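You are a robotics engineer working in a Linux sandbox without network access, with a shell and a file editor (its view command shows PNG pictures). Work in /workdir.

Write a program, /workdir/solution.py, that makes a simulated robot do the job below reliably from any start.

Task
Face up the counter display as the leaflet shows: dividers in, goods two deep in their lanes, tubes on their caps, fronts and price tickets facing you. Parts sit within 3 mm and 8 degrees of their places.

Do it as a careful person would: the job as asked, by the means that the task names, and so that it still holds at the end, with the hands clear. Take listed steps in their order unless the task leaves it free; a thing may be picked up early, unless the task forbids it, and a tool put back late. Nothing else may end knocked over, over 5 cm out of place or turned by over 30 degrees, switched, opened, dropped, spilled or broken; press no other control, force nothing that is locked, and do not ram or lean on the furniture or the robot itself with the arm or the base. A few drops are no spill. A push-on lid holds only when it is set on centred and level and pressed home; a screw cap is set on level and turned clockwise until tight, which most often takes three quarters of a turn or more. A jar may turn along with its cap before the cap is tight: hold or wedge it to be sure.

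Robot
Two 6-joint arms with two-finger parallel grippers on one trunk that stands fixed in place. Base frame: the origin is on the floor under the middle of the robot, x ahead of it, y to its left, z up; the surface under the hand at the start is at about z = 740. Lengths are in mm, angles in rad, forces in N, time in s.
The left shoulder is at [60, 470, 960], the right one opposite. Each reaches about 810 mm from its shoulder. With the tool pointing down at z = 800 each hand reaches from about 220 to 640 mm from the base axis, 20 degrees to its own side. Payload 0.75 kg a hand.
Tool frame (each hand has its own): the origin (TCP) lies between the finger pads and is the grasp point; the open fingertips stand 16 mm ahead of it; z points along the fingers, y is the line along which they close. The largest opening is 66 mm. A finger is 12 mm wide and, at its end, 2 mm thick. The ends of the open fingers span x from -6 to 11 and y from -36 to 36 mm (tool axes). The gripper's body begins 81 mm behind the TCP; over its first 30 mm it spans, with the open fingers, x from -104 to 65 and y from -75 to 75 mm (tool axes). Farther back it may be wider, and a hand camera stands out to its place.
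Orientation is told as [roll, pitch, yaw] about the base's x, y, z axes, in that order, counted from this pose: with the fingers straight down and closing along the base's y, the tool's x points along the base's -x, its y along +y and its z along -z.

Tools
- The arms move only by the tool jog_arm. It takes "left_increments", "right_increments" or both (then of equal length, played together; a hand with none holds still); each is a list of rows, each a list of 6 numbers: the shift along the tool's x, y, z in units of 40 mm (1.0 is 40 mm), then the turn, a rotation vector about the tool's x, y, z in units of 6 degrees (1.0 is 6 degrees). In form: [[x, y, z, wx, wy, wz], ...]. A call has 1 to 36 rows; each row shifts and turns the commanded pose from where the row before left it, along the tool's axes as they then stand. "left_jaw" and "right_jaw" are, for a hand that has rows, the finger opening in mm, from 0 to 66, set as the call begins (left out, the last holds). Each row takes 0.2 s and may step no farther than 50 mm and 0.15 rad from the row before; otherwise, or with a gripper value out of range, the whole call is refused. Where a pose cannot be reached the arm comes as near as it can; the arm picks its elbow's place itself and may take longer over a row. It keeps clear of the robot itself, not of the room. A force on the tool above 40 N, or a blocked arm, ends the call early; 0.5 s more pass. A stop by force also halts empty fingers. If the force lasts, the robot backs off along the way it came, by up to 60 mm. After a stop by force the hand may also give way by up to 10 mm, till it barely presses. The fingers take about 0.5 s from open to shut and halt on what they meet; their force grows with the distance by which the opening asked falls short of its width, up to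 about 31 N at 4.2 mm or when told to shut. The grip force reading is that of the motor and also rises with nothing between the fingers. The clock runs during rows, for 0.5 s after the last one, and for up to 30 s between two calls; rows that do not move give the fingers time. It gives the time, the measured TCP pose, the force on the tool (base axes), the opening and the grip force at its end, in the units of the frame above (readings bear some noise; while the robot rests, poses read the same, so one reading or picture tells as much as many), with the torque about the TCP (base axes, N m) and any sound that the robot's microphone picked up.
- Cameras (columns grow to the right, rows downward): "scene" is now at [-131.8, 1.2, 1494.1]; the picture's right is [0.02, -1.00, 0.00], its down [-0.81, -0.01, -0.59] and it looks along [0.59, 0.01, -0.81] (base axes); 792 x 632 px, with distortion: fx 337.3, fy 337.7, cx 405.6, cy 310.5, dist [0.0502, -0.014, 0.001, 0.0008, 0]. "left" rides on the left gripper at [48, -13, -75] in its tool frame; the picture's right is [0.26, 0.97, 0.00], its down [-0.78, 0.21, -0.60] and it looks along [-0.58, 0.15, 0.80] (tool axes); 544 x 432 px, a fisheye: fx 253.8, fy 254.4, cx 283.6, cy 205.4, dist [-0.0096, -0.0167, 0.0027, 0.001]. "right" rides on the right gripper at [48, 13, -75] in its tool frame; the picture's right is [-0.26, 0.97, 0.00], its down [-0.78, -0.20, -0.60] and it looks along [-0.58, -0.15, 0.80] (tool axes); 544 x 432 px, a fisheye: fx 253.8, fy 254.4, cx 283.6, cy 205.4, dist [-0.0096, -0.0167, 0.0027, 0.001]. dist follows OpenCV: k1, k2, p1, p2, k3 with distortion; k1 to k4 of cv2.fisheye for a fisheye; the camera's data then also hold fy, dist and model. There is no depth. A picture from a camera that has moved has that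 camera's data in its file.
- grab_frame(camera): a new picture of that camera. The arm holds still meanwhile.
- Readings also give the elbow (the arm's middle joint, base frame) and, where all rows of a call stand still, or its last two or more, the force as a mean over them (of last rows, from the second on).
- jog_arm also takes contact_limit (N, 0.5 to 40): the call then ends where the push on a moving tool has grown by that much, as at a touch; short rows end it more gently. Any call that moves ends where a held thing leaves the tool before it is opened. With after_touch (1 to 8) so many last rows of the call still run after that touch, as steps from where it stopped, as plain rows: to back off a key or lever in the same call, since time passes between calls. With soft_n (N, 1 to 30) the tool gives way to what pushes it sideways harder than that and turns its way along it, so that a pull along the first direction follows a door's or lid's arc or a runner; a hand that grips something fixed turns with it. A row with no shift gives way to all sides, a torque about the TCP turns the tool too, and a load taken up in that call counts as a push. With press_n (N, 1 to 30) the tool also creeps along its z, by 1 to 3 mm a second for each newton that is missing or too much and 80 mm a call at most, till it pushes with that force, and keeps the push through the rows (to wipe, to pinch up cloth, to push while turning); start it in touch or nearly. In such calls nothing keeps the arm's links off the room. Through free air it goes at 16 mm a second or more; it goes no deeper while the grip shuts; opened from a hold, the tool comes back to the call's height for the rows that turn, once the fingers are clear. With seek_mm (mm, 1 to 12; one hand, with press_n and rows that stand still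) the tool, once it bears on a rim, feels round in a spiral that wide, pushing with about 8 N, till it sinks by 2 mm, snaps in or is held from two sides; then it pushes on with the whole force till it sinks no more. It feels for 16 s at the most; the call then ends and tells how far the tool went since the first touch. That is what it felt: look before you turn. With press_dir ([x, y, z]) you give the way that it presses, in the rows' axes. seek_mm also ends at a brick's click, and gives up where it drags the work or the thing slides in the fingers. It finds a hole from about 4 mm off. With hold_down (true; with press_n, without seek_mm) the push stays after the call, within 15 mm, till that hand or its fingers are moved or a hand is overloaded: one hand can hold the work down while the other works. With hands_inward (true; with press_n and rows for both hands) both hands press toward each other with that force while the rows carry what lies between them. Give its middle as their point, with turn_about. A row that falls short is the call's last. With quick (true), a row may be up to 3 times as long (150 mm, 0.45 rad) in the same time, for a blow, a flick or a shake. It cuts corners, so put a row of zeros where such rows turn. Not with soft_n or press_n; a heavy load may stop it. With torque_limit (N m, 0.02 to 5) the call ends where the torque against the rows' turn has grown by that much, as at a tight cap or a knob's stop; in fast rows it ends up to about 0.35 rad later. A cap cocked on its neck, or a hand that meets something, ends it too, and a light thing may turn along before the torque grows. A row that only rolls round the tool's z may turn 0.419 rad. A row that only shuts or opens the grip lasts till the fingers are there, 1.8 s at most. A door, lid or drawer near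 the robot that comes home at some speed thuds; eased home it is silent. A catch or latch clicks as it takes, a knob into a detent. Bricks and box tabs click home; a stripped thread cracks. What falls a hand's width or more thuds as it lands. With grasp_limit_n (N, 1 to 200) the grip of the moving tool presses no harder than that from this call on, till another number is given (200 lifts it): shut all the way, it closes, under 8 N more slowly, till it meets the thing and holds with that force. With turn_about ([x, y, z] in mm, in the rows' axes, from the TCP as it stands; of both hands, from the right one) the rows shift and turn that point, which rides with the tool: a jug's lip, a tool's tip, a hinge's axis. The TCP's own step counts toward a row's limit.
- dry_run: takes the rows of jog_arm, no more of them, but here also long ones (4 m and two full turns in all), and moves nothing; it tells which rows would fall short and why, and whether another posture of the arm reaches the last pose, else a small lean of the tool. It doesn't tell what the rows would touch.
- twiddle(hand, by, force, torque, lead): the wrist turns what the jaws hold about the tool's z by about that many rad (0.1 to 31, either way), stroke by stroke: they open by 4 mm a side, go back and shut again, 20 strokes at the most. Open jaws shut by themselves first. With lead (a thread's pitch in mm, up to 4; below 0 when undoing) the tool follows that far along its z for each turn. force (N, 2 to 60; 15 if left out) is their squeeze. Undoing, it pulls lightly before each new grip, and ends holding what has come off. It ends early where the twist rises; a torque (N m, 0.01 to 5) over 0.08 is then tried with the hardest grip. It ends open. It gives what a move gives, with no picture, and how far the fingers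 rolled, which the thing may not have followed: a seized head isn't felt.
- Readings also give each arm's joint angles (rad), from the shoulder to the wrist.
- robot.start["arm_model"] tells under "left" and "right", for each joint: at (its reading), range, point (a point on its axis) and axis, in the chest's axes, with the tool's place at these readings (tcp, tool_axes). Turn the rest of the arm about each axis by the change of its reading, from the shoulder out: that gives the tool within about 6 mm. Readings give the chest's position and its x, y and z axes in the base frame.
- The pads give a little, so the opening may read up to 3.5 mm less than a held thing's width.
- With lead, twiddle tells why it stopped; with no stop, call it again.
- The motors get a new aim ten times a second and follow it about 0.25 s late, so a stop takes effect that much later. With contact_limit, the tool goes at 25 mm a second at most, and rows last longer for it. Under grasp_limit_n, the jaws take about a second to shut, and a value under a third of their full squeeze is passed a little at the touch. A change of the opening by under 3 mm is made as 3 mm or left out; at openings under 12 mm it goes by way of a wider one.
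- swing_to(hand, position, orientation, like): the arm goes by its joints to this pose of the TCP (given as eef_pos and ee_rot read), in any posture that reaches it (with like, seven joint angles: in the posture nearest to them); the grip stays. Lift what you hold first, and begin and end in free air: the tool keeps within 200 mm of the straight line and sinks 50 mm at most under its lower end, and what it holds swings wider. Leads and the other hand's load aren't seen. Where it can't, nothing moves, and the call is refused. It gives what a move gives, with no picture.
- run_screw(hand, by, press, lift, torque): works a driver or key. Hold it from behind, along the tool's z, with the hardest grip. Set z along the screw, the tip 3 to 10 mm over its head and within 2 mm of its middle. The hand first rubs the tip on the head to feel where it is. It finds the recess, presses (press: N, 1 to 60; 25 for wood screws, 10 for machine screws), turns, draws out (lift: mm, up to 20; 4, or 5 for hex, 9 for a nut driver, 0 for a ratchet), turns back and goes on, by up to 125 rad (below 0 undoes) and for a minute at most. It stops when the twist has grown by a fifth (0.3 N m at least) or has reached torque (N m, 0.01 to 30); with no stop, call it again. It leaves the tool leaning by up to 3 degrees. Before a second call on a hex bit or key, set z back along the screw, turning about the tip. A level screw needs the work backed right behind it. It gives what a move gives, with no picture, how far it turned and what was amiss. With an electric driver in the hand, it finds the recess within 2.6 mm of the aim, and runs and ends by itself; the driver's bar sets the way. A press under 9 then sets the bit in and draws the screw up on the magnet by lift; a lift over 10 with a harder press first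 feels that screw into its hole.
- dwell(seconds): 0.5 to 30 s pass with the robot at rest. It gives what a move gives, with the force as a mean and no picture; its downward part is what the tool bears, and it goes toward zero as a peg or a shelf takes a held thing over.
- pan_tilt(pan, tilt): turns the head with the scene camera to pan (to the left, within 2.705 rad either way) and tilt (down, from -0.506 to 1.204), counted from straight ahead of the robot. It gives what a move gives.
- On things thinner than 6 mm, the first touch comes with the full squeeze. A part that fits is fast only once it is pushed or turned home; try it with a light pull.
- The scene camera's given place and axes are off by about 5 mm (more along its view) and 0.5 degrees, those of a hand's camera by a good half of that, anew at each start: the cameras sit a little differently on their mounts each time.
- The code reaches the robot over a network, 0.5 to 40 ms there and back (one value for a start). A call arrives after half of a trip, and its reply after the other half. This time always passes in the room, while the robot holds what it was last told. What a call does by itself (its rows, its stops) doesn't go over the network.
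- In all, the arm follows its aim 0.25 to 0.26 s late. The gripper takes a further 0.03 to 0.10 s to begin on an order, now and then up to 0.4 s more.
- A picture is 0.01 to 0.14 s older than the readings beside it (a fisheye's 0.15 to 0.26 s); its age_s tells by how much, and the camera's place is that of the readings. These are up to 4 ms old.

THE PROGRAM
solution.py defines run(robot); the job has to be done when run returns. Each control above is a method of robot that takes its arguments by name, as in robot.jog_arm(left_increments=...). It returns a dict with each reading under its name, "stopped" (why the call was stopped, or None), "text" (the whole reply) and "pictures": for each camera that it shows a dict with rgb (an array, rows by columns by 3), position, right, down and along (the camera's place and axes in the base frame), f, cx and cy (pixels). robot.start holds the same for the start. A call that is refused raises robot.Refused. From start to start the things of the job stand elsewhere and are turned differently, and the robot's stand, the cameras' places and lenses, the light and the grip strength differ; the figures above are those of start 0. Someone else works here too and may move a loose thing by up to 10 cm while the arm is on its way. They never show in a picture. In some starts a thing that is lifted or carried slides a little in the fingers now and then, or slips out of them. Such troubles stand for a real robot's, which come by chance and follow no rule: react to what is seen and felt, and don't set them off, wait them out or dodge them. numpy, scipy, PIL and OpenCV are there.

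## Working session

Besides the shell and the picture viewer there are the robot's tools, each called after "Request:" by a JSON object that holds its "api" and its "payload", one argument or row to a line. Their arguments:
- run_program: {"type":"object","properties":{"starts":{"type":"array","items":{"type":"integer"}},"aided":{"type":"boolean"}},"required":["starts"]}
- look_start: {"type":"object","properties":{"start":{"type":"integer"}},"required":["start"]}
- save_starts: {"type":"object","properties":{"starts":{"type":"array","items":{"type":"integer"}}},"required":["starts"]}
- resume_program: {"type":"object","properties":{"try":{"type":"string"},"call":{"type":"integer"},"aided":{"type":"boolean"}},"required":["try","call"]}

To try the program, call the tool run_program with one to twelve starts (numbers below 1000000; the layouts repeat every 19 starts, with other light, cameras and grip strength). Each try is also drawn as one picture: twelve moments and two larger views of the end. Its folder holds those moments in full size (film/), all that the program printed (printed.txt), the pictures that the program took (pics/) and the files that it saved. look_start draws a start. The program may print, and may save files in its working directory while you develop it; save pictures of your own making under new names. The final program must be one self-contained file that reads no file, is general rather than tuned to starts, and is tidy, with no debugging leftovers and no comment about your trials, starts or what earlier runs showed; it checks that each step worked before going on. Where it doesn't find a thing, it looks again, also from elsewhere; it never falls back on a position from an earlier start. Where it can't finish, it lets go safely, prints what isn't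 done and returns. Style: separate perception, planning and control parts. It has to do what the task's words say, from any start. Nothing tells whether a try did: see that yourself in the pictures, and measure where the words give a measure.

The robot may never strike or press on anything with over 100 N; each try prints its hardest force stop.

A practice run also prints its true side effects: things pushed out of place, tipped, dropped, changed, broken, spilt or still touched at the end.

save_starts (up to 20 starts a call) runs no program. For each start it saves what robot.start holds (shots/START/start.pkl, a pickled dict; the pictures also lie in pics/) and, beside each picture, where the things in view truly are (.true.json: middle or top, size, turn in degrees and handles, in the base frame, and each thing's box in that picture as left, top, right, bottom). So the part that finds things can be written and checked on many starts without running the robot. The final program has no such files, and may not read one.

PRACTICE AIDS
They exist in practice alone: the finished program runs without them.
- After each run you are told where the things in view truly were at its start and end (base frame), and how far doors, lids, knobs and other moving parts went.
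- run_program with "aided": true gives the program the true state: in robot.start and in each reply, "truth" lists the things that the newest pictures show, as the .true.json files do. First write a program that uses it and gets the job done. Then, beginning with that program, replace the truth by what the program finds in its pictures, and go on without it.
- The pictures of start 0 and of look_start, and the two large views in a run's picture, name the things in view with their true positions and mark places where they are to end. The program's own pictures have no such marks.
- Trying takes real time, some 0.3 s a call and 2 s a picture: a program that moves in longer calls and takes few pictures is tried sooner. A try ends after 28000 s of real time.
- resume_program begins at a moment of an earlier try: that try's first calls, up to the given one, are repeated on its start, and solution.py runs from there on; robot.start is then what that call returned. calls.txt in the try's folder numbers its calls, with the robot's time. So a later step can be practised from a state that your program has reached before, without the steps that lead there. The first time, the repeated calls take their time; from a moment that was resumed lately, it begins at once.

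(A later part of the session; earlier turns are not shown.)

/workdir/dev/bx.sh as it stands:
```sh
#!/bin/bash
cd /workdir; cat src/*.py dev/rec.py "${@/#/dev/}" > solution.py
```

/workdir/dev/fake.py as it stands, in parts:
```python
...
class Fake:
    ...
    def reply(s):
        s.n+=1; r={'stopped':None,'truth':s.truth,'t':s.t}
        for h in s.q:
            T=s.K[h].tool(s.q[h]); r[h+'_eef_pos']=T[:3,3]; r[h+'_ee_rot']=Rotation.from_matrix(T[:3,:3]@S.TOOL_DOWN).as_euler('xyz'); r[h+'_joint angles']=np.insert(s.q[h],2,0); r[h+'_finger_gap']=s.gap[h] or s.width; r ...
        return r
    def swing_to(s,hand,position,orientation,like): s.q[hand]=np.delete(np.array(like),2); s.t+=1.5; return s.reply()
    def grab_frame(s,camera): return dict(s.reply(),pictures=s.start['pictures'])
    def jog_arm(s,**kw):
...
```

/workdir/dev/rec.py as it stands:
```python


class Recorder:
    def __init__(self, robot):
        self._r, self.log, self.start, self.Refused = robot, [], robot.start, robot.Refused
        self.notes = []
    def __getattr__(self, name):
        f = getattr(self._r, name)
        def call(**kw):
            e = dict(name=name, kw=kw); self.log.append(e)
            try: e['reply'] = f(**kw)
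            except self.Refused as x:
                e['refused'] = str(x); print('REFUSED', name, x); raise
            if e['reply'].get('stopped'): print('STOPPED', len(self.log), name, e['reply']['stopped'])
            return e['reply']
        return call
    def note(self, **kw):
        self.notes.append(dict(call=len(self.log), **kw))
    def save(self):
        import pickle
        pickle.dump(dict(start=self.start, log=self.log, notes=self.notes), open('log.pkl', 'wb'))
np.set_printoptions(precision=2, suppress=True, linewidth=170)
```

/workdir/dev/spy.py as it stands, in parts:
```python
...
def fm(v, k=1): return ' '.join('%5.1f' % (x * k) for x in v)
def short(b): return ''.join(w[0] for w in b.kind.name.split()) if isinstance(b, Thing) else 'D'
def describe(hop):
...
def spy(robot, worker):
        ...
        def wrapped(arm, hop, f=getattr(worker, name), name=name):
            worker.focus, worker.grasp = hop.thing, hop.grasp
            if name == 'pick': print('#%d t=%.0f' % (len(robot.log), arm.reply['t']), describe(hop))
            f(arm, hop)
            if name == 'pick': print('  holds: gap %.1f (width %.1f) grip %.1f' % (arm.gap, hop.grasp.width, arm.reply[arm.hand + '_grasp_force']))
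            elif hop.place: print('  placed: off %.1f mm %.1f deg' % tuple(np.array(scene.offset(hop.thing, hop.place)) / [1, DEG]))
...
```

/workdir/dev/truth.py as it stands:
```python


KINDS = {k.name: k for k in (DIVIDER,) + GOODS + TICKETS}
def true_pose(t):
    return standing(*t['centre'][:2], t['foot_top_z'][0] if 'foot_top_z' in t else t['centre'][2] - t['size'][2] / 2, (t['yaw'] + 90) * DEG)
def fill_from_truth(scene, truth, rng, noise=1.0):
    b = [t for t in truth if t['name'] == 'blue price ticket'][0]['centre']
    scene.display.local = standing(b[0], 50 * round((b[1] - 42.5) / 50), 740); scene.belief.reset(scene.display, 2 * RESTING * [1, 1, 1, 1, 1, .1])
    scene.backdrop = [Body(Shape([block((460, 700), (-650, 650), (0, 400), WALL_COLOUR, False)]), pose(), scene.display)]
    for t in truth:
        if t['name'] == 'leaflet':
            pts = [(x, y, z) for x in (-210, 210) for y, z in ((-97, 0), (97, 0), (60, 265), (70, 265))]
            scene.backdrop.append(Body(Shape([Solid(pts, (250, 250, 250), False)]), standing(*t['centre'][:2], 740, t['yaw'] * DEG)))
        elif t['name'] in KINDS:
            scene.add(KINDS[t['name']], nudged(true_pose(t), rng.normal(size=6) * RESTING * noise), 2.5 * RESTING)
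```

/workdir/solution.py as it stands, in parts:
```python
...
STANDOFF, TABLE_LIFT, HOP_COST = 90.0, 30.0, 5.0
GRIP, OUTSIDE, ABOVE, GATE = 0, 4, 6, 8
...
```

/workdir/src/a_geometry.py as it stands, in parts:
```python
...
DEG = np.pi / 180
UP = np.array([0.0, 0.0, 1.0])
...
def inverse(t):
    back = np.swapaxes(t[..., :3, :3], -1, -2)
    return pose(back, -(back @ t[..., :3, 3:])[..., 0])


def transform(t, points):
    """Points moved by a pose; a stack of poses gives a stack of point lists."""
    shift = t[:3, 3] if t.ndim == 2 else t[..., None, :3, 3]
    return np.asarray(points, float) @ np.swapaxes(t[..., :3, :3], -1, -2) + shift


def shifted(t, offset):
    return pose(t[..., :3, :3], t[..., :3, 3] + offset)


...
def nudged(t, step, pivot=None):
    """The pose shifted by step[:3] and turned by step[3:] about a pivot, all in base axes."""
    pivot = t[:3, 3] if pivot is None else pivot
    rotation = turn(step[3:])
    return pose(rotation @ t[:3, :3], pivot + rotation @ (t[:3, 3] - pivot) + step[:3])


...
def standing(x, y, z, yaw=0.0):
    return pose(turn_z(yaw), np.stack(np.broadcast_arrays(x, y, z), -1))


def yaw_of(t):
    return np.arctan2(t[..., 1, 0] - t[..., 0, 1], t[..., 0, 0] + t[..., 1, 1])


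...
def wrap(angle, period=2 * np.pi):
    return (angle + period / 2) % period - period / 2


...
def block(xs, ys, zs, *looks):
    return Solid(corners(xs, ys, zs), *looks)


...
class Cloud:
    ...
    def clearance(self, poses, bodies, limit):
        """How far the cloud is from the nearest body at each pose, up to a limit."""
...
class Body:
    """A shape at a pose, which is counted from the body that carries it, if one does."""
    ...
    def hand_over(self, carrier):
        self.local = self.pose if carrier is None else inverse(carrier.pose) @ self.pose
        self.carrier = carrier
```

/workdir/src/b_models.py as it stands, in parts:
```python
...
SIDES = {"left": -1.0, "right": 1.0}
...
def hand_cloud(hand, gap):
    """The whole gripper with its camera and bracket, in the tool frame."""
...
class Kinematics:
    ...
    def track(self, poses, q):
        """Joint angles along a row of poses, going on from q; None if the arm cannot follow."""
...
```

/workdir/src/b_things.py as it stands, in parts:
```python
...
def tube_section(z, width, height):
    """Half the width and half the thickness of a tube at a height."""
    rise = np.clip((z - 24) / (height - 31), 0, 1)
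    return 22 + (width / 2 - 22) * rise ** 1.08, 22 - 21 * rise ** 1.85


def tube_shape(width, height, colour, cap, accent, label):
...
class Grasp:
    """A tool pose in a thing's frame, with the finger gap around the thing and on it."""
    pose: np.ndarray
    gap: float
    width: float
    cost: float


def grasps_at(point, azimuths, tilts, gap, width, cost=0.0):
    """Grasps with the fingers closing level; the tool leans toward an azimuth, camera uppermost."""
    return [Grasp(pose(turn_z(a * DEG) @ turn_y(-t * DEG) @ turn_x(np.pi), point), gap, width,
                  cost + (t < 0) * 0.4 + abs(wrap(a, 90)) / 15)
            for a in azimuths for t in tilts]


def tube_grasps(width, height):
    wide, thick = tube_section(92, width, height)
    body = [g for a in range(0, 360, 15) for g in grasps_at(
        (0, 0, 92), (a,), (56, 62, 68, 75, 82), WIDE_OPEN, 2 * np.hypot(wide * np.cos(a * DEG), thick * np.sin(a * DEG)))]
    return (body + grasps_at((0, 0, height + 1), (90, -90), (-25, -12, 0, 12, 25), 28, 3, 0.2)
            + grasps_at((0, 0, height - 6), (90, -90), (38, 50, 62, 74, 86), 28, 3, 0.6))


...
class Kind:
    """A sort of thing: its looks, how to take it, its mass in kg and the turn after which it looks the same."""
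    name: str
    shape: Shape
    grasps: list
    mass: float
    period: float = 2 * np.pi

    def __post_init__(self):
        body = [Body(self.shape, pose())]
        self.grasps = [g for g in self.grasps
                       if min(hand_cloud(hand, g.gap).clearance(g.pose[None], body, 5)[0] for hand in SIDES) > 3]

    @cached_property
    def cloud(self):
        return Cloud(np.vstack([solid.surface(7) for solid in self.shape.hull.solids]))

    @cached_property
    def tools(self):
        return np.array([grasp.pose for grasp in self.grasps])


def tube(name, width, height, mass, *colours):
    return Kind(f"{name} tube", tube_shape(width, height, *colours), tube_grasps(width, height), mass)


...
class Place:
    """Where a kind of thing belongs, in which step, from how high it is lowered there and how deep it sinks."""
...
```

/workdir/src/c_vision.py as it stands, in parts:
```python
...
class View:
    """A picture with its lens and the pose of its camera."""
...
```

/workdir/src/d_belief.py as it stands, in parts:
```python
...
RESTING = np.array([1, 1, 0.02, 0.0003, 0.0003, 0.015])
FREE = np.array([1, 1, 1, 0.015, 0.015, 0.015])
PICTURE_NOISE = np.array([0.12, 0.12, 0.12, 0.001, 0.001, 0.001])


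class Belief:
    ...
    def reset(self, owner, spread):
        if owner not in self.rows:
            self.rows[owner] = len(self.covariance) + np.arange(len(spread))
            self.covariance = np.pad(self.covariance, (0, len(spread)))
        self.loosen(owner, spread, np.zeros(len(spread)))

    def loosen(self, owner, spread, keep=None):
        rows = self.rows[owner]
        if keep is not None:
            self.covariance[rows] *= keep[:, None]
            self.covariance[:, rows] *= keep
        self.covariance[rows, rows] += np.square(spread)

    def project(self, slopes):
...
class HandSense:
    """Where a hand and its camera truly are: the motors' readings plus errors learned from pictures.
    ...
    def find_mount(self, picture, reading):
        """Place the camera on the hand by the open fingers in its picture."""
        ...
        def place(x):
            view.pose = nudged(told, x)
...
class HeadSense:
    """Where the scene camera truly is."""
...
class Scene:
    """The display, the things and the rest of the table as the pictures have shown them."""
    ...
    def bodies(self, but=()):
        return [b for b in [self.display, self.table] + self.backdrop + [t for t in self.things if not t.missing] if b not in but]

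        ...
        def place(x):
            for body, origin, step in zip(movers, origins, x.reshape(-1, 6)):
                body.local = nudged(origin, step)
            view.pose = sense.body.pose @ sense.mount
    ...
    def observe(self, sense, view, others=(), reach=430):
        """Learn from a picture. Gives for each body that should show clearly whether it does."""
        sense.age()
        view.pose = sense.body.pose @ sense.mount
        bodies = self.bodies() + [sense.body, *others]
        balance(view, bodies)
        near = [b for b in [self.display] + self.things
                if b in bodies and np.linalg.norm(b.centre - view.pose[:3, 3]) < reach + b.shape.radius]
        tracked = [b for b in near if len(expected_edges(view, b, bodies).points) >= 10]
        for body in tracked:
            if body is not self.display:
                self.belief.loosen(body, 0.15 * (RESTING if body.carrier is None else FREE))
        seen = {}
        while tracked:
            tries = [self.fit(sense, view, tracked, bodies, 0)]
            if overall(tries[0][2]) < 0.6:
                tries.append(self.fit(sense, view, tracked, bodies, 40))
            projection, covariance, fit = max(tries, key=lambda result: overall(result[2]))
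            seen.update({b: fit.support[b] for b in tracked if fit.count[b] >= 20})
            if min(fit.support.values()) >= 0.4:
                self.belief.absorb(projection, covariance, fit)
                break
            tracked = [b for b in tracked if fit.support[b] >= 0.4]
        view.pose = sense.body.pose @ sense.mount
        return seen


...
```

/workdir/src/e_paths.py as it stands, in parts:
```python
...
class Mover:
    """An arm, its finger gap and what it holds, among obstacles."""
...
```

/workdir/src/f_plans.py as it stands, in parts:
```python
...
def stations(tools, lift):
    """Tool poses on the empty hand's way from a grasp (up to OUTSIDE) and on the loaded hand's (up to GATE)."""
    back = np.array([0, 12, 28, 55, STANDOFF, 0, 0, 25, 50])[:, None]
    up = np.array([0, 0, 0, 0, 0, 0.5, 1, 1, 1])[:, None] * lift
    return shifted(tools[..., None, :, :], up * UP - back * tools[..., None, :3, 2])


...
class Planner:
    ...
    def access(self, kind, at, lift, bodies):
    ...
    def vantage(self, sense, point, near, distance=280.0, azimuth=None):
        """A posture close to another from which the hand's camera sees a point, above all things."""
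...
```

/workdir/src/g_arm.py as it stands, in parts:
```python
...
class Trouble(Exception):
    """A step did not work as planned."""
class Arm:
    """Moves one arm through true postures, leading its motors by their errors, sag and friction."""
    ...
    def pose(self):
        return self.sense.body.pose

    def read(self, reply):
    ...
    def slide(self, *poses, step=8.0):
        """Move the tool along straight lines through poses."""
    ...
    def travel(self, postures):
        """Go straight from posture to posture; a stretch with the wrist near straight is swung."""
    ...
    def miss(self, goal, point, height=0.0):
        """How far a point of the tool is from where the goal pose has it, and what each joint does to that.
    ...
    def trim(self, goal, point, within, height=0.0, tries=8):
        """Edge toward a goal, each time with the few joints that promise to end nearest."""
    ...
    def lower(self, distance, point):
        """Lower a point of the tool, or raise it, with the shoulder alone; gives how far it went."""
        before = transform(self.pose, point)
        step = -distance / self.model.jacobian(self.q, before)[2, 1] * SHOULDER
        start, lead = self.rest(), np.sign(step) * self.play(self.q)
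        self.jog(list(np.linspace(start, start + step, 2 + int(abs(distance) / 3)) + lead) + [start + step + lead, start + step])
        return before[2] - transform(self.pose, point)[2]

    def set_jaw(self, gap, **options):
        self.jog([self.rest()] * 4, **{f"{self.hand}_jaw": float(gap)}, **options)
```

```bash
cd /workdir && cat > /tmp/ed.py <<'E'
def sub(f,a,b):
    f='/workdir/'+f; s=open(f).read(); assert s.count(a)==1,(f,a,s.count(a)); open(f,'w').write(s.replace(a,b))
E
cp /tmp/ed.py dev/ed.py; python3 - <<'E'
exec(open('/workdir/dev/ed.py').read())
sub('src/d_belief.py','''        self.covariance[rows, rows] += np.square(spread)
''','''        modes = np.diag(spread) if spread.ndim == 1 else spread
        self.covariance[np.ix_(rows, rows)] += modes @ modes.T
''')
sub('src/d_belief.py','''    def loosen(self, owner, spread, keep=None):
''','''    def loosen(self, owner, spread, keep=None):
        """Add doubt, given as standard deviations or as a matrix whose columns are ways to move."""
''')
sub('src/d_belief.py','''0.15 * (RESTING if body.carrier is None else FREE))''','''0.15 * freedom(body))''')
sub('src/d_belief.py','''PICTURE_NOISE = np.array([0.12, 0.12, 0.12, 0.001, 0.001, 0.001])
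''','''PINCHED = np.array([1, 0.25, 1, 0.005, 0.015, 0.005])
PICTURE_NOISE = np.array([0.12, 0.12, 0.12, 0.001, 0.001, 0.001])


def freedom(thing):
    """The ways in which a thing may have moved a little: on its foot, in a slot, or between the fingers."""
    if thing.carrier is None:
        return np.diag(FREE if thing.place and thing.place.depth else RESTING)
    lever = np.cross(np.eye(3), thing.local[:3, 3]).T
    about_tcp = np.block([[np.eye(3), lever], [np.zeros((3, 3)), np.eye(3)]])
    return about_tcp * (FREE * [1, 0.4, 1, 1, 1, 1] if thing.kind.round else PINCHED)
''')
sub('src/b_things.py','''    period: float = 2 * np.pi

    def __post_init__(self):
        body = [Body(self.shape, pose())]
        self.grasps = [g for g in self.grasps
                       if min(hand_cloud(hand, g.gap).clearance(g.pose[None], body, 5)[0] for hand in SIDES) > 3]
''','''    period: float = 2 * np.pi
    round: bool = False
''')
sub('src/b_things.py','''    return Kind(f"{name} tube", tube_shape(width, height, *colours), tube_grasps(width, height), mass)
''','''    body = Body(tube_shape(width, height, *colours), pose())
    grasps = [g for g in tube_grasps(width, height)
              if min(hand_cloud(hand, g.gap).clearance(g.pose[None], [body], 5)[0] for hand in SIDES) > 3]
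    return Kind(f"{name} tube", body.shape, grasps, mass, round=True)
''')
sub('src/b_things.py','''    width: float
    cost: float

''','''    width: float
    cost: float
    twist: float = 0.0

''')
sub('src/b_things.py','''the finger gap around the thing and on it."""''','''the finger gap around the thing and on it.

    With a twist, the hand comes turned by so much about the thing's axis, and closing turns the thing along.
    """''')
E
cat > src/h_skills.py <<'E'


# ======================================================================
# Control: looking, picking and placing
# ======================================================================

PARK = np.array([-0.6, -0.6, 1.9, 0.0, 1.5, 0.0])
HOVER = 3.5
TCP = np.zeros(3)


class Worker:
    """Both arms with their cameras, and the scene that they work in."""

    def __init__(self, robot):
        self.robot, self.rng = robot, np.random.default_rng(0)
        self.scene = Scene()
        self.planner = Planner(self.scene, self.rng)
        self.head = HeadSense(robot.start["pictures"]["scene"], self.scene.belief)
        self.arms = {hand: Arm(robot, HandSense(hand, self.scene.belief)) for hand in SIDES}
        for hand, arm in self.arms.items():
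            arm.sense.find_mount(robot.start["pictures"][hand], arm.reading)

    def held(self, arm):
        return next((thing for thing in self.scene.things if thing.carrier is arm.sense.body), None)

    def picture(self, sense):
        return View(self.robot.grab_frame(camera=sense.name)["pictures"][sense.name])

    def look(self, arm, thing=None):
        """Take in a picture of the hand's camera; the thing, if given, has to be where it is believed to be."""
        seen = self.scene.observe(arm.sense, self.picture(arm.sense))
        if thing is not None and seen.get(thing, 0) < 0.4:
            raise Trouble(f"the {thing.kind.name} is not where it was expected")

    def go(self, arm, q):
        """Travel to a posture through free air, with the other arm out of the way."""
        for other in self.arms.values():
            if other is not arm and q is not PARK:
                self.park(other)
        thing = self.held(arm)
        load = (thing.kind.cloud, thing.local) if thing else ()
        route = Mover(arm.model, self.scene.bodies(but=[thing]), arm.gap, *load).route(arm.q, q, self.rng)
        if route is None:
            raise Trouble(f"the {arm.hand} arm finds no free way")
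        arm.travel(route)

    def park(self, arm):
        if np.abs(arm.q - PARK).max() > 0.15:
            self.go(arm, PARK)

    def pick(self, arm, hop):
        thing, grasp = hop.thing, hop.grasp

        def tool(back):
            return thing.pose @ standing(0, 0, 0, grasp.twist) @ grasp.pose @ pose(None, (0, 0, -back))
        arm.set_jaw(grasp.gap)
        self.go(arm, hop.source[OUTSIDE])
        self.look(arm, thing)
        arm.slide(tool(36))
        self.look(arm, thing)
        arm.trim(tool(36), TCP, 2.0, tries=3)
        arm.slide(tool(0))
        arm.trim(tool(0), TCP, 1.3, tries=3)
        arm.set_jaw(0)
        if not grasp.width - 5 < arm.gap < grasp.width + 5:
            raise Trouble(f"the fingers did not close on the {thing.kind.name}")
        thing.hand_over(arm.sense.body)
        thing.place = None
        thing.local = thing.local @ standing(0, 0, 0, grasp.twist)
        pinch, across = transform(thing.local, grasp.pose[:3, 3]), thing.local[:3, :3] @ grasp.pose[:3, 1]
        thing.local = nudged(thing.local, np.r_[0, -pinch[1], 0, np.cross(across, (0, 1, 0))], pinch)
        self.scene.belief.reset(thing, 1.5 * freedom(thing))
        arm.sense.payload = thing.kind.mass
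        arm.slide(*stations(arm.pose, hop.lifts[0])[[ABOVE, GATE]])
        self.look(arm, thing)

    def hover(self, arm, thing, tool, within):
        """Hold the thing just over where a tool pose has it, so that the shoulder can lower it there."""
        for _ in range(4):
            arm.trim(tool(), thing.local[:3, 3], within, HOVER)
            self.look(arm, thing)
            if np.linalg.norm(arm.miss(tool(), thing.local[:3, 3], HOVER)[0]) < within + 0.3:
                break

    def put(self, arm, hop):
        thing = hop.thing
        depth = hop.place.depth if hop.place else 0.0

        def goal():
            return self.scene.display.pose @ hop.goal

        def tool(up=depth):
            return shifted(goal(), up * UP) @ inverse(thing.local)
        way = arm.model.track(stations(tool(0), hop.lifts[1])[[GATE]], hop.target[GATE])
        if way is None:
            raise Trouble(f"the {thing.kind.name} sits too far askew in the fingers")
        self.go(arm, way[0])
        self.look(arm, thing)
        arm.slide(tool(hop.lifts[1]), tool(depth + 12))
        self.look(arm, thing)
        for attempt in range(4):
            self.hover(arm, thing, tool, 0.7 if hop.place else 2.0)
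            arm.lower(thing.pose[2, 3] - goal()[2, 3] - depth + 3, thing.local[:3, 3])
            if depth:
                arm.slide(tool(-1.5), step=2.5)
                self.scene.belief.loosen(thing, 2 * freedom(thing))
            self.look(arm, thing)
            off = thing.pose[:3, 3] - goal()[:3, 3]
            if not hop.place or np.linalg.norm(off[:2]) < 1.5 and off[2] < 2 or attempt == 3:
                break
            arm.slide(tool(depth + HOVER + 2), step=2.5)
        thing.hand_over(None)
        arm.sense.payload = 0.0
        arm.set_jaw(hop.grasp.gap)
        thing.local = standing(*thing.pose[:2, 3], goal()[2, 3], yaw_of(thing.pose))
        thing.place = hop.place
        self.scene.belief.reset(thing, 1.5 * freedom(thing))
        arm.slide(arm.pose @ pose(None, (0, 0, -STANDOFF)))
        self.look(arm, thing)
E
python3 - <<'E'
exec(open('/workdir/dev/ed.py').read())
sub('dev/spy.py',"arm.reply['t']","robot.log[-1]['reply']['t']")
sub('dev/spy.py',"arm.reply[arm.hand + '_grasp_force']","robot.log[-1]['reply'][arm.hand + '_grasp_force']")
E
cat > dev/e9.py <<'E'


import dataclasses
def run(robot):
    robot = Recorder(robot)
    try:
        w = Worker(robot); sc = w.scene; spy(robot, w); pl = w.planner
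        fill_from_truth(sc, robot.start['truth'], w.rng)
        for a in w.arms.values(): w.park(a)
        sc.things = []; fill_from_truth(sc, robot.grab_frame(camera='scene')['truth'], w.rng); print(len(sc.things), 'things')
        a = w.arms['left']
        for az in (0, -1.0):
            w.go(a, pl.vantage(a.sense, transform(sc.display.pose, (100, 150, 30)), a.q, 330, az)); w.look(a)
        t = min(sc.things, key=lambda t: np.linalg.norm(t.pose[:2, 3] - (311, 129))); wide, thick = tube_section(92, 70, 200)
        def across(a): return 2 * np.hypot(wide * np.cos(a * DEG), thick * np.sin(a * DEG))
        tests = [('body %d' % az, [g for b in (az, -az, 180 + az, 180 - az) for g in grasps_at((0, 0, 92), (b,), (62, 68, 75), 66, across(b))]) for az in (30, 60, 45, 0)]
        tests += [('crimp %d tw %d' % (tilt, tw), [dataclasses.replace(g, twist=s * tw * DEG, gap=gap) for s in (1, -1) for g in grasps_at((0, 0, z), (90, -90), (tilt,), 28, 6)]) for tilt, z, tw, gap in ((0, 203, 0, 28), (62, 194, 0, 28), (62, 194, 35, 56), (80, 194, 35, 56), (25, 201, 35, 44))]
        for name, G in tests:
            print('==', name); B = sc.bodies(but=[t])
            ks = dataclasses.replace(t.kind, grasps=[dataclasses.replace(g, pose=standing(0, 0, 0, g.twist) @ g.pose) for g in G]); kt = dataclasses.replace(t.kind, grasps=G)
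            src = pl.access(ks, t.pose, 30, B); src.costs[1] = np.inf
            kind = t.kind; t.kind = kt
            hops = [h for yaw in np.arange(-40, 41, 20) * DEG for h in [pl.hop(t, None, src, pl.access(kt, standing(330, 150, 740, yaw_of(t.pose) + yaw), 30, B))] if h]
            t.kind = kind
            if not hops: print('no hop'); continue
            hop = min(hops, key=lambda h: h.cost); hop.place = Place('test', kind, hop.goal, 2, 30)
            try: w.pick(a, hop)
            except Trouble as e:
                print('TROUBLE', e, a.gap)
                if t.carrier is None: a.set_jaw(66); a.slide(a.pose @ pose(None, (0, 0, -90))); continue
                tr = min([x for x in robot.log[-1]['reply']['truth'] if x['name'] == kind.name], key=lambda x: np.linalg.norm(x['centre'] - t.centre))
                t.local = t.local @ standing(0, 0, 0, wrap((tr['yaw'] + 90) * DEG - yaw_of(t.pose))); sc.belief.reset(t, 3 * freedom(t)); w.look(a)
            w.put(a, hop); t.place = None
    except Trouble as e: print('TROUBLE', e)
    finally: robot.save()
E
dev/bx.sh truth.py spy.py e9.py; cd dev; OMP_NUM_THREADS=1 python3 fake.py 2 | cut -c1-150
```

```text
15 things
  #7 l d 0.0/0.0 []  0.0s
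  #9 l d 0.0/0.0 []  0.0s
== body 30
#9 t=19 navy tube          [311. 130.] -> test             ( -28  300   68) l h 92 tilt 62 az  210 cost 3.3
  #13 l d 0.0/0.0 [*nt100] err   0.4   1.3  -0.0 yaw   1.0 tilt 0/0.0 at -46.6 280.3  -0.0 0.0s
  #15 l d 0.0/0.0 [*nt100] err   0.4   1.3  -0.0 yaw   1.0 tilt 0/0.0 at -46.6 280.3  -0.0 0.0s
  #19 l d 0.0/0.0 [*nt100] err  -5.7  45.0  53.5 yaw   1.0 tilt 0/0.0 at -52.8 324.0  53.5 in hand   0.0  -0.0  -0.0| -0.0  -0.0  -0.0 0.0s
  holds: gap 49.9 (width 49.9) grip 0.0
  #21 l d 0.0/0.0 [*nt100] err  12.9  64.7  53.5 yaw   1.0 tilt 0/0.0 at -34.1 343.7  53.5 in hand   0.0  -0.0  -0.0| -0.0  -0.0  -0.0 0.0s
  #23 l d 0.0/0.0 [*nt100] err  19.0  21.0  12.0 yaw   1.0 tilt 0/0.0 at -28.0 300.0  12.0 in hand   0.0  -0.0  -0.0| -0.0  -0.0  -0.0 0.0s
  #26 l d 0.0/0.0 [*nt100] err  19.4  20.5   3.7 yaw   1.2 tilt 0/0.7 at -26.4 299.1   3.8 in hand   0.0  -0.0  -0.0| -0.0  -0.0  -0.0 0.0s
  #28 l d 0.0/0.0 [*nt100] err  17.7  21.6  -3.0 yaw   1.2 tilt 0/0.3 at -29.6 301.0  -3.0 in hand   0.0  -0.0  -0.0| -0.0  -0.0  -0.0 0.0s
  #31 l d 0.0/0.0 [*nt100] err  19.7  20.8   3.9 yaw   1.1 tilt 0/0.5 at -26.6 299.3   3.9 in hand   0.0  -0.0  -0.0| -0.0  -0.0  -0.0 0.0s
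  #33 l d 0.0/0.0 [*nt100] err  18.0  21.8  -3.0 yaw   1.1 tilt 0/0.5 at -29.9 301.2  -3.0 in hand   0.0  -0.0  -0.0| -0.0  -0.0  -0.0 0.0s
  #36 l d 0.0/0.0 [*nt100] err  19.7  20.8   3.9 yaw   1.1 tilt 0/0.5 at -26.6 299.3   3.9 in hand   0.0  -0.0  -0.0| -0.0  -0.0  -0.0 0.0s
  #38 l d 0.0/0.0 [*nt100] err  18.0  21.8  -3.0 yaw   1.1 tilt 0/0.5 at -29.9 301.2  -3.0 in hand   0.0  -0.0  -0.0| -0.0  -0.0  -0.0 0.0s
  #41 l d 0.0/0.0 [*nt100] err  19.7  20.8   3.9 yaw   1.1 tilt 0/0.5 at -26.6 299.3   3.9 in hand   0.0  -0.0  -0.0| -0.0  -0.0  -0.0 0.0s
  #43 l d 0.0/0.0 [*nt100] err  18.0  21.8  -3.0 yaw   1.1 tilt 0/0.5 at -29.9 301.2  -3.0 in hand   0.0  -0.0  -0.0| -0.0  -0.0  -0.0 0.0s
  #46 l d 0.0/0.0 [*nt100] err  17.1  22.2   0.0 yaw   1.1 tilt 0/0.0 at -29.9 301.2   0.0 0.0s
  placed: off 2.2 mm 0.1 deg
== body 60
no hop
== body 45
no hop
== body 0
no hop
== crimp 0 tw 0
#46 t=62 navy tube          [328. 151.] -> test             ( -28  300   68) l h203 tilt  0 az   90 cost 0.5
  #51 l d 0.0/0.0 [*nt100] err  17.1  22.2   0.0 yaw   1.1 tilt 0/0.0 at -29.9 301.2   0.0 0.0s
  #53 l d 0.0/0.0 [*nt100] err  17.1  22.2   0.0 yaw   1.1 tilt 0/0.0 at -29.9 301.2   0.0 0.0s
  #57 l d 0.0/0.0 [*nt100] err  17.1  22.2  80.0 yaw   1.1 tilt 0/0.0 at -29.9 301.2  80.0 in hand  -0.0  -0.0  -0.0|  0.0  -0.0   0.0 0.0s
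  holds: gap 6.0 (width 6.0) grip 0.0
  #59 l d 0.0/0.0 [*nt100] err  19.0  21.0  80.0 yaw   1.1 tilt 0/0.0 at -28.0 300.0  80.0 in hand  -0.0  -0.0  -0.0|  0.0  -0.0   0.0 0.0s
  #61 l d 0.0/0.0 [*nt100] err  19.0  21.0  12.0 yaw   1.1 tilt 0/0.0 at -28.0 300.0  12.0 in hand  -0.0  -0.0  -0.0|  0.0  -0.0   0.0 0.0s
  #64 l d 0.0/0.0 [*nt100] err  20.5  19.3   3.7 yaw   1.1 tilt 0/0.3 at -26.9 298.6   3.7 in hand  -0.0  -0.0  -0.0|  0.0  -0.0   0.0 0.0s
  #66 l d 0.0/0.0 [*nt100] err  19.2  20.7  -3.0 yaw   1.1 tilt 0/1.2 at -29.1 301.3  -3.0 in hand  -0.0  -0.0  -0.0|  0.0  -0.0   0.0 0.0s
  #69 l d 0.0/0.0 [*nt100] err  19.9  20.0   3.8 yaw   1.1 tilt 0/0.1 at -27.0 298.8   3.8 in hand  -0.0  -0.0  -0.0|  0.0  -0.0   0.0 0.0s
  #71 l d 0.0/0.0 [*nt100] err  18.6  21.5  -3.0 yaw   1.1 tilt 0/0.8 at -29.3 301.6  -3.0 in hand  -0.0  -0.0  -0.0|  0.0  -0.0   0.0 0.0s
  #74 l d 0.0/0.0 [*nt100] err  19.9  20.0   3.8 yaw   1.1 tilt 0/0.1 at -27.0 298.8   3.8 in hand  -0.0  -0.0  -0.0|  0.0  -0.0   0.0 0.0s
  #76 l d 0.0/0.0 [*nt100] err  18.6  21.5  -3.0 yaw   1.1 tilt 0/0.8 at -29.3 301.6  -3.0 in hand  -0.0  -0.0  -0.0|  0.0  -0.0   0.0 0.0s
  #79 l d 0.0/0.0 [*nt100] err  19.9  20.0   3.8 yaw   1.1 tilt 0/0.1 at -27.0 298.8   3.8 in hand  -0.0  -0.0  -0.0|  0.0  -0.0   0.0 0.0s
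  #81 l d 0.0/0.0 [*nt100] err  18.6  21.5  -3.0 yaw   1.1 tilt 0/0.8 at -29.3 301.6  -3.0 in hand  -0.0  -0.0  -0.0|  0.0  -0.0   0.0 0.0s
  #84 l d 0.0/0.0 [*nt100] err  17.7  22.6   0.0 yaw   1.1 tilt 0/0.0 at -29.3 301.6   0.0 0.0s
  placed: off 2.0 mm 0.0 deg
== crimp 62 tw 0
#84 t=109 navy tube          [329. 152.] -> test             ( -28  300   88) l h194 tilt 62 az  270 cost 0.9
  #87 l d 0.0/0.0 [*nt100] err  17.7  22.6   0.0 yaw   1.1 tilt 0/0.0 at -29.3 301.6   0.0 0.0s
  #89 l d 0.0/0.0 [*nt100] err  17.7  22.6   0.0 yaw   1.1 tilt 0/0.0 at -29.3 301.6   0.0 0.0s
  #93 l d 0.0/0.0 [*nt100] err -23.3  39.0  53.5 yaw   1.1 tilt 0/0.0 at -70.3 318.0  53.5 in hand   0.0  -0.0  -0.0|  0.0   0.0   0.0 0.0s
  holds: gap 6.0 (width 6.0) grip 0.0
  #95 l d 0.0/0.0 [*nt100] err -25.1  22.4  53.5 yaw  21.1 tilt 0/0.0 at -72.1 301.4  53.5 in hand   0.0  -0.0  -0.0|  0.0   0.0   0.0 0.0s
  #97 l d 0.0/0.0 [*nt100] err  19.0  21.0  12.0 yaw  21.1 tilt 0/0.0 at -28.0 300.0  12.0 in hand   0.0  -0.0  -0.0|  0.0   0.0   0.0 0.0s
  #100 l d 0.0/0.0 [*nt100] err  19.3  19.2   3.7 yaw  21.3 tilt 0/0.1 at -27.5 298.2   3.7 in hand   0.0  -0.0  -0.0|  0.0   0.0   0.0 0.0s
  #102 l d 0.0/0.0 [*nt100] err  18.7  21.2  -3.0 yaw  21.3 tilt 0/0.9 at -28.6 301.8  -3.0 in hand   0.0  -0.0  -0.0|  0.0   0.0   0.0 0.0s
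  #105 l d 0.0/0.0 [*nt100] err  19.4  20.0   3.8 yaw  21.3 tilt 0/0.4 at -27.5 298.4   3.9 in hand   0.0  -0.0  -0.0|  0.0   0.0   0.0 0.0s
  #107 l d 0.0/0.0 [*nt100] err  18.8  22.1  -3.0 yaw  21.3 tilt 0/0.7 at -28.6 302.2  -3.0 in hand   0.0  -0.0  -0.0|  0.0   0.0   0.0 0.0s
  #110 l d 0.0/0.0 [*nt100] err  19.4  20.0   3.8 yaw  21.3 tilt 0/0.4 at -27.5 298.4   3.9 in hand   0.0  -0.0  -0.0|  0.0   0.0   0.0 0.0s
  #112 l d 0.0/0.0 [*nt100] err  18.8  22.1  -3.0 yaw  21.3 tilt 0/0.7 at -28.6 302.2  -3.0 in hand   0.0  -0.0  -0.0|  0.0   0.0   0.0 0.0s
  #115 l d 0.0/0.0 [*nt100] err  19.4  20.0   3.8 yaw  21.3 tilt 0/0.4 at -27.5 298.4   3.9 in hand   0.0  -0.0  -0.0|  0.0   0.0   0.0 0.0s
  #117 l d 0.0/0.0 [*nt100] err  18.8  22.1  -3.0 yaw  21.3 tilt 0/0.7 at -28.6 302.2  -3.0 in hand   0.0  -0.0  -0.0|  0.0   0.0   0.0 0.0s
  #120 l d 0.0/0.0 [*nt100] err  18.4  23.2   0.0 yaw  21.3 tilt 0/0.0 at -28.6 302.2   0.0 0.0s
  placed: off 2.2 mm 0.2 deg
== crimp 62 tw 35
#120 t=155 navy tube          [329. 152.] -> test             ( -28  300  108) l h194 tilt 62 az  270 cost 0.9
  #123 l d 0.0/0.0 [*nt100] err  18.4  23.2   0.0 yaw  21.3 tilt 0/0.0 at -28.6 302.2   0.0 0.0s
  #125 l d 0.0/0.0 [*nt100] err  18.4  23.2   0.0 yaw  21.3 tilt 0/0.0 at -28.6 302.2   0.0 0.0s
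  #129 l d 0.0/0.0 [*nt100] err -18.5  -1.1  53.5 yaw  56.3 tilt 0/0.0 at -65.5 277.9  53.5 in hand   0.0   0.0  -0.0| -0.0   0.0   0.0 0.0s
  holds: gap 6.0 (width 6.0) grip 0.0
  #131 l d 0.0/0.0 [*nt100] err -22.9   7.1  53.5 yaw  41.3 tilt 0/0.0 at -69.9 286.1  53.5 in hand   0.0   0.0  -0.0| -0.0   0.0   0.0 0.0s
  #133 l d 0.0/0.0 [*nt100] err  19.0  21.0  12.0 yaw  41.3 tilt 0/0.0 at -28.0 300.0  12.0 in hand   0.0   0.0  -0.0| -0.0   0.0   0.0 0.0s
  #136 l d 0.0/0.0 [*nt100] err  18.7  19.3   3.7 yaw  41.6 tilt 0/0.5 at -27.5 298.2   3.7 in hand   0.0   0.0  -0.0| -0.0   0.0   0.0 0.0s
  #138 l d 0.0/0.0 [*nt100] err  18.2  21.3  -3.0 yaw  41.6 tilt 0/0.9 at -28.5 301.9  -3.0 in hand   0.0   0.0  -0.0| -0.0   0.0   0.0 0.0s
  #141 l d 0.0/0.0 [*nt100] err  19.3  20.3   3.8 yaw  41.7 tilt 0/0.5 at -27.4 298.5   3.8 in hand   0.0   0.0  -0.0| -0.0   0.0   0.0 0.0s
  #143 l d 0.0/0.0 [*nt100] err  18.7  22.4  -3.0 yaw  41.7 tilt 0/0.5 at -28.5 302.3  -3.0 in hand   0.0   0.0  -0.0| -0.0   0.0   0.0 0.0s
  #146 l d 0.0/0.0 [*nt100] err  19.3  20.3   3.8 yaw  41.7 tilt 0/0.5 at -27.4 298.5   3.8 in hand   0.0   0.0  -0.0| -0.0   0.0   0.0 0.0s
  #148 l d 0.0/0.0 [*nt100] err  18.7  22.4  -3.0 yaw  41.7 tilt 0/0.5 at -28.5 302.3  -3.0 in hand   0.0   0.0  -0.0| -0.0   0.0   0.0 0.0s
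  #151 l d 0.0/0.0 [*nt100] err  19.3  20.3   3.8 yaw  41.7 tilt 0/0.5 at -27.4 298.5   3.8 in hand   0.0   0.0  -0.0| -0.0   0.0   0.0 0.0s
  #153 l d 0.0/0.0 [*nt100] err  18.7  22.4  -3.0 yaw  41.7 tilt 0/0.5 at -28.5 302.3  -3.0 in hand   0.0   0.0  -0.0| -0.0   0.0   0.0 0.0s
  #156 l d 0.0/0.0 [*nt100] err  18.5  23.3   0.0 yaw  41.7 tilt 0/0.0 at -28.5 302.3   0.0 0.0s
  placed: off 2.3 mm 0.4 deg
== crimp 80 tw 35
no hop
== crimp 25 tw 35
#156 t=196 navy tube          [330. 152.] -> test             ( -28  300  149) l h201 tilt 25 az   90 cost 0.4
  #161 l d 0.0/0.0 [*nt100] err  18.5  23.3   0.0 yaw  41.7 tilt 0/0.0 at -28.5 302.3   0.0 0.0s
  #163 l d 0.0/0.0 [*nt100] err  18.5  23.3   0.0 yaw  41.7 tilt 0/0.0 at -28.5 302.3   0.0 0.0s
  #167 l d 0.0/0.0 [*nt100] err  31.0  40.3  75.3 yaw  76.7 tilt 0/0.0 at -16.0 319.3  75.3 in hand  -0.0  -0.0  -0.0| -0.0  -0.0   0.0 0.0s
  holds: gap 6.0 (width 6.0) grip 0.0
  #169 l d 0.0/0.0 [*nt100] err  30.0  39.1  75.3 yaw  81.7 tilt 0/0.0 at -17.0 318.1  75.3 in hand  -0.0  -0.0  -0.0| -0.0  -0.0   0.0 0.0s
  #171 l d 0.0/0.0 [*nt100] err  19.0  21.0  12.0 yaw  81.7 tilt 0/0.0 at -28.0 300.0  12.0 in hand  -0.0  -0.0  -0.0| -0.0  -0.0   0.0 0.0s
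  #174 l d 0.0/0.0 [*nt100] err  20.4  19.7   3.7 yaw  81.3 tilt 0/0.2 at -26.7 299.1   3.7 in hand  -0.0  -0.0  -0.0| -0.0  -0.0   0.0 0.0s
  #176 l d 0.0/0.0 [*nt100] err  18.9  20.9  -3.0 yaw  81.3 tilt 0/1.1 at -29.5 301.3  -3.0 in hand  -0.0  -0.0  -0.0| -0.0  -0.0   0.0 0.0s
  #179 l d 0.0/0.0 [*nt100] err  20.7  21.0   3.9 yaw  81.6 tilt 0/0.6 at -26.8 299.1   3.9 in hand  -0.0  -0.0  -0.0| -0.0  -0.0   0.0 0.0s
  #181 l d 0.0/0.0 [*nt100] err  19.1  22.2  -3.0 yaw  81.6 tilt 0/1.0 at -29.7 301.3  -3.0 in hand  -0.0  -0.0  -0.0| -0.0  -0.0   0.0 0.0s
  #184 l d 0.0/0.0 [*nt100] err  20.7  21.0   3.9 yaw  81.6 tilt 0/0.6 at -26.8 299.1   3.9 in hand  -0.0  -0.0  -0.0| -0.0  -0.0   0.0 0.0s
  #186 l d 0.0/0.0 [*nt100] err  19.1  22.2  -3.0 yaw  81.6 tilt 0/1.0 at -29.7 301.3  -3.0 in hand  -0.0  -0.0  -0.0| -0.0  -0.0   0.0 0.0s
  #189 l d 0.0/0.0 [*nt100] err  20.7  21.0   3.9 yaw  81.6 tilt 0/0.6 at -26.8 299.1   3.9 in hand  -0.0  -0.0  -0.0| -0.0  -0.0   0.0 0.0s
  #191 l d 0.0/0.0 [*nt100] err  19.1  22.2  -3.0 yaw  81.6 tilt 0/1.0 at -29.7 301.3  -3.0 in hand  -0.0  -0.0  -0.0| -0.0  -0.0   0.0 0.0s
  #194 l d 0.0/0.0 [*nt100] err  17.3  22.3   0.0 yaw  81.6 tilt 0/0.0 at -29.7 301.3   0.0 0.0s
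  placed: off 2.2 mm 0.1 deg
194 calls 245.09999999999607 s sim 4.573272943496704 s
```

```bash
cd /workdir && python3 - <<'E'
s=open('dev/e9.py').read()
a=s.index("        t = min(sc.things"); b=s.index("            hop = min(hops")
s=s[:a]+'''        t = min(sc.things, key=lambda t: np.linalg.norm(t.pose[:2, 3] - (311, 129))); wide, thick = tube_section(92, 70, 200)
        def across(a): return 2 * np.hypot(wide * np.cos(a * DEG), thick * np.sin(a * DEG))
        def body(az): return 'body %d' % az, [g for b in (az, -az, 180 + az, 180 - az) for g in grasps_at((0, 0, 92), (b,), (62, 68, 75), 66, across(b))]
        def crimp(tilt, z, tw, gap): return 'crimp %d tw %d' % (tilt, tw), [dataclasses.replace(g, twist=s * tw * DEG, gap=gap) for s in (1, -1) for g in grasps_at((0, 0, z), (90, -90), (tilt,), 28, 6)]
        tests = [crimp(0, 203, 0, 28), body(30), crimp(62, 194, 0, 28), body(45), crimp(62, 194, 35, 56), body(0), crimp(80, 194, 35, 56), body(60), crimp(25, 201, 35, 44), body(15), crimp(0, 208, 0, 28)]
        def source(G, at):
            src = pl.access(dataclasses.replace(t.kind, grasps=[dataclasses.replace(g, pose=standing(0, 0, 0, g.twist) @ g.pose) for g in G]), at, 30, sc.bodies(but=[t])); src.costs[1] = np.inf; return src
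        for (name, G), (_, N) in zip(tests, tests[1:] + tests[:1]):
            print('==', name); B = sc.bodies(but=[t]); kt = dataclasses.replace(t.kind, grasps=G); src = source(G, t.pose)
            kind = t.kind; t.kind = kt
            hops = [h for x, y in ((560, 430), (600, 500), (500, 520)) for yaw in np.arange(0, 360, 15) * DEG for at in [standing(x, y, 740, yaw)] for h in [pl.hop(t, None, src, pl.access(kt, at, 30, B), source(N, at).costs.min())] if h]
            t.kind = kind
            if not hops: print('no hop'); continue
'''+s[b:]
open('dev/e9.py','w').write(s)
E
dev/bx.sh truth.py spy.py e9.py; cd dev; OMP_NUM_THREADS=1 python3 fake.py 2 | grep -v "^  " | cut -c1-150
```

```text
15 things
== crimp 0 tw 0
#9 t=19 navy tube          [311. 130.] -> test             ( 142  670  150) l h203 tilt  0 az   90 cost 2.1
== body 30
#46 t=66 navy tube          [498. 520.] -> test             ( 202  580  150) l h 92 tilt 68 az  150 cost 2.8
== crimp 62 tw 0
#83 t=112 navy tube          [558. 429.] -> test             ( 202  580  150) l h194 tilt 62 az  270 cost 2.1
== body 45
#122 t=164 navy tube          [558. 431.] -> test             ( 202  580  165) l h 92 tilt 62 az  135 cost 3.7
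== crimp 62 tw 35
#160 t=214 navy tube          [558. 429.] -> test             ( 242  650 -120) l h194 tilt 62 az   90 cost 0.9
== body 0
#181 t=242 navy tube          [599. 500.] -> test             ( 242  650 -120) l h 92 tilt 62 az  180 cost 0.8
== crimp 80 tw 35
#204 t=279 navy tube          [599. 500.] -> test             ( 242  650 -150) l h194 tilt 80 az   90 cost 1.9
== body 60
#227 t=315 navy tube          [599. 499.] -> test             ( 202  580  180) l h 92 tilt 75 az  120 cost 2.8
== crimp 25 tw 35
#263 t=356 navy tube          [558. 429.] -> test             ( 202  580  135) l h201 tilt 25 az  270 cost 1.2
== body 15
#300 t=405 navy tube          [558. 430.] -> test             ( 142  670  135) l h 92 tilt 68 az  165 cost 1.8
== crimp 0 tw 0
#338 t=456 navy tube          [498. 519.] -> test             ( 142  670  135) l h208 tilt  0 az   90 cost 0.8
375 calls 500.5999999999849 s sim 49.11163377761841 s
```

Request:
{"api": "run_program", "payload": {
  "starts": [2],
  "aided": true
}}

```text
start 2: the program crashed; ended at 18 s after 9 calls; force stops 0; side effects: none; picture: runs/011_start2/film.png
truly, at the start (base frame, mm): lane divider middle [436.0, 228.0, 767.0], turned -149.0 degrees; lane divider middle [401.0, -83.0, 767.0], turned -160.0 degrees; lane divider middle [307.0, -414.0, 767.0], turned 69.0 degrees; orange tube middle [488.0, 102.0, 835.0], turned -68.0 degrees; orange tube middle [423.0, -591.0, 835.0], turned 34.0 degrees; orange price ticket middle [358.0, -277.0, 770.0], turned -90.0 degrees; navy tube middle [586.0, -344.0, 840.0], turned -131.0 degrees; navy tube middle [311.0, 129.0, 840.0], turned -23.0 degrees; blue price ticket middle [358.0, -107.0, 770.0], turned -90.0 degrees; white tube middle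 [413.0, 346.0, 825.0], turned 69.0 degrees; white tube middle [551.0, -432.0, 825.0], turned -8.0 degrees; white price ticket middle [358.0, -22.0, 770.0], turned -90.0 degrees; green serum box middle [465.0, -403.0, 807.0], turned -104.0 degrees; green serum box middle [671.0, 195.0, 807.0], turned -48.0 degrees; green price ticket middle [358.0, -192.0, 770.0], turned -90.0 degrees
truly, at the end (base frame, mm): lane divider middle [436.0, 228.0, 767.0], turned -149.0 degrees; lane divider middle [401.0, -83.0, 767.0], turned -160.0 degrees; lane divider middle [307.0, -414.0, 767.0], turned 69.0 degrees; orange tube middle [488.0, 102.0, 835.0], turned -68.0 degrees; orange tube middle [423.0, -591.0, 835.0], turned 34.0 degrees; orange price ticket middle [358.0, -277.0, 770.0], turned -90.0 degrees; navy tube middle [586.0, -344.0, 840.0], turned -131.0 degrees; navy tube middle [311.0, 129.0, 840.0], turned -23.0 degrees; blue price ticket middle [358.0, -107.0, 770.0], turned -90.0 degrees; white tube middle [413.0, 346.0, 825.0], turned 69.0 degrees; white tube middle [551.0, -432.0, 825.0], turned -8.0 degrees; white price ticket middle [358.0, -22.0, 770.0], turned -90.0 degrees; green serum box middle [465.0, -403.0, 807.0], turned -104.0 degrees; green serum box middle [671.0, 195.0, 807.0], turned -48.0 degrees; green price ticket middle [358.0, -192.0, 770.0], turned -90.0 degrees
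15 things
  #7 l d 4.0/2.0 [D84]  0.5s
  #9 l d 1.0/0.2 [D84]  0.5s
== crimp 0 tw 0
Traceback (most recent call last):
  File "solution.py", line 1733, in run
    try: w.pick(a, hop)
         ~~~~~~^^^^^^^^
  File "solution.py", line 1701, in wrapped
    if name == 'pick': print('#%d t=%.0f' % (len(robot.log), robot.log[-1]['reply']['t']), describe(hop))
                                                             ~~~~~~~~~~~~~~~~~~~~~~^^^^^
KeyError: 't'
```

```bash
cd /workdir && python3 - <<'E'
exec(open('/workdir/dev/ed.py').read())
sub('dev/spy.py',"robot.log[-1]['reply']['t']","last(robot)['t']")
sub('dev/spy.py',"robot.log[-1]['reply'][arm.hand + '_grasp_force']","last(robot)[arm.hand + '_grasp_force']")
sub('dev/spy.py',"def short(b)","def last(robot): return next((e['reply'] for e in robot.log[::-1] if 't' in e.get('reply', {})), robot.start)\ndef short(b)")
sub('dev/fake.py',"return dict(s.reply(),pictures=s.start['pictures'])","return dict(truth=s.truth,pictures=s.start['pictures'])")
E
dev/bx.sh truth.py spy.py e9.py
```

```text
(no output)
```

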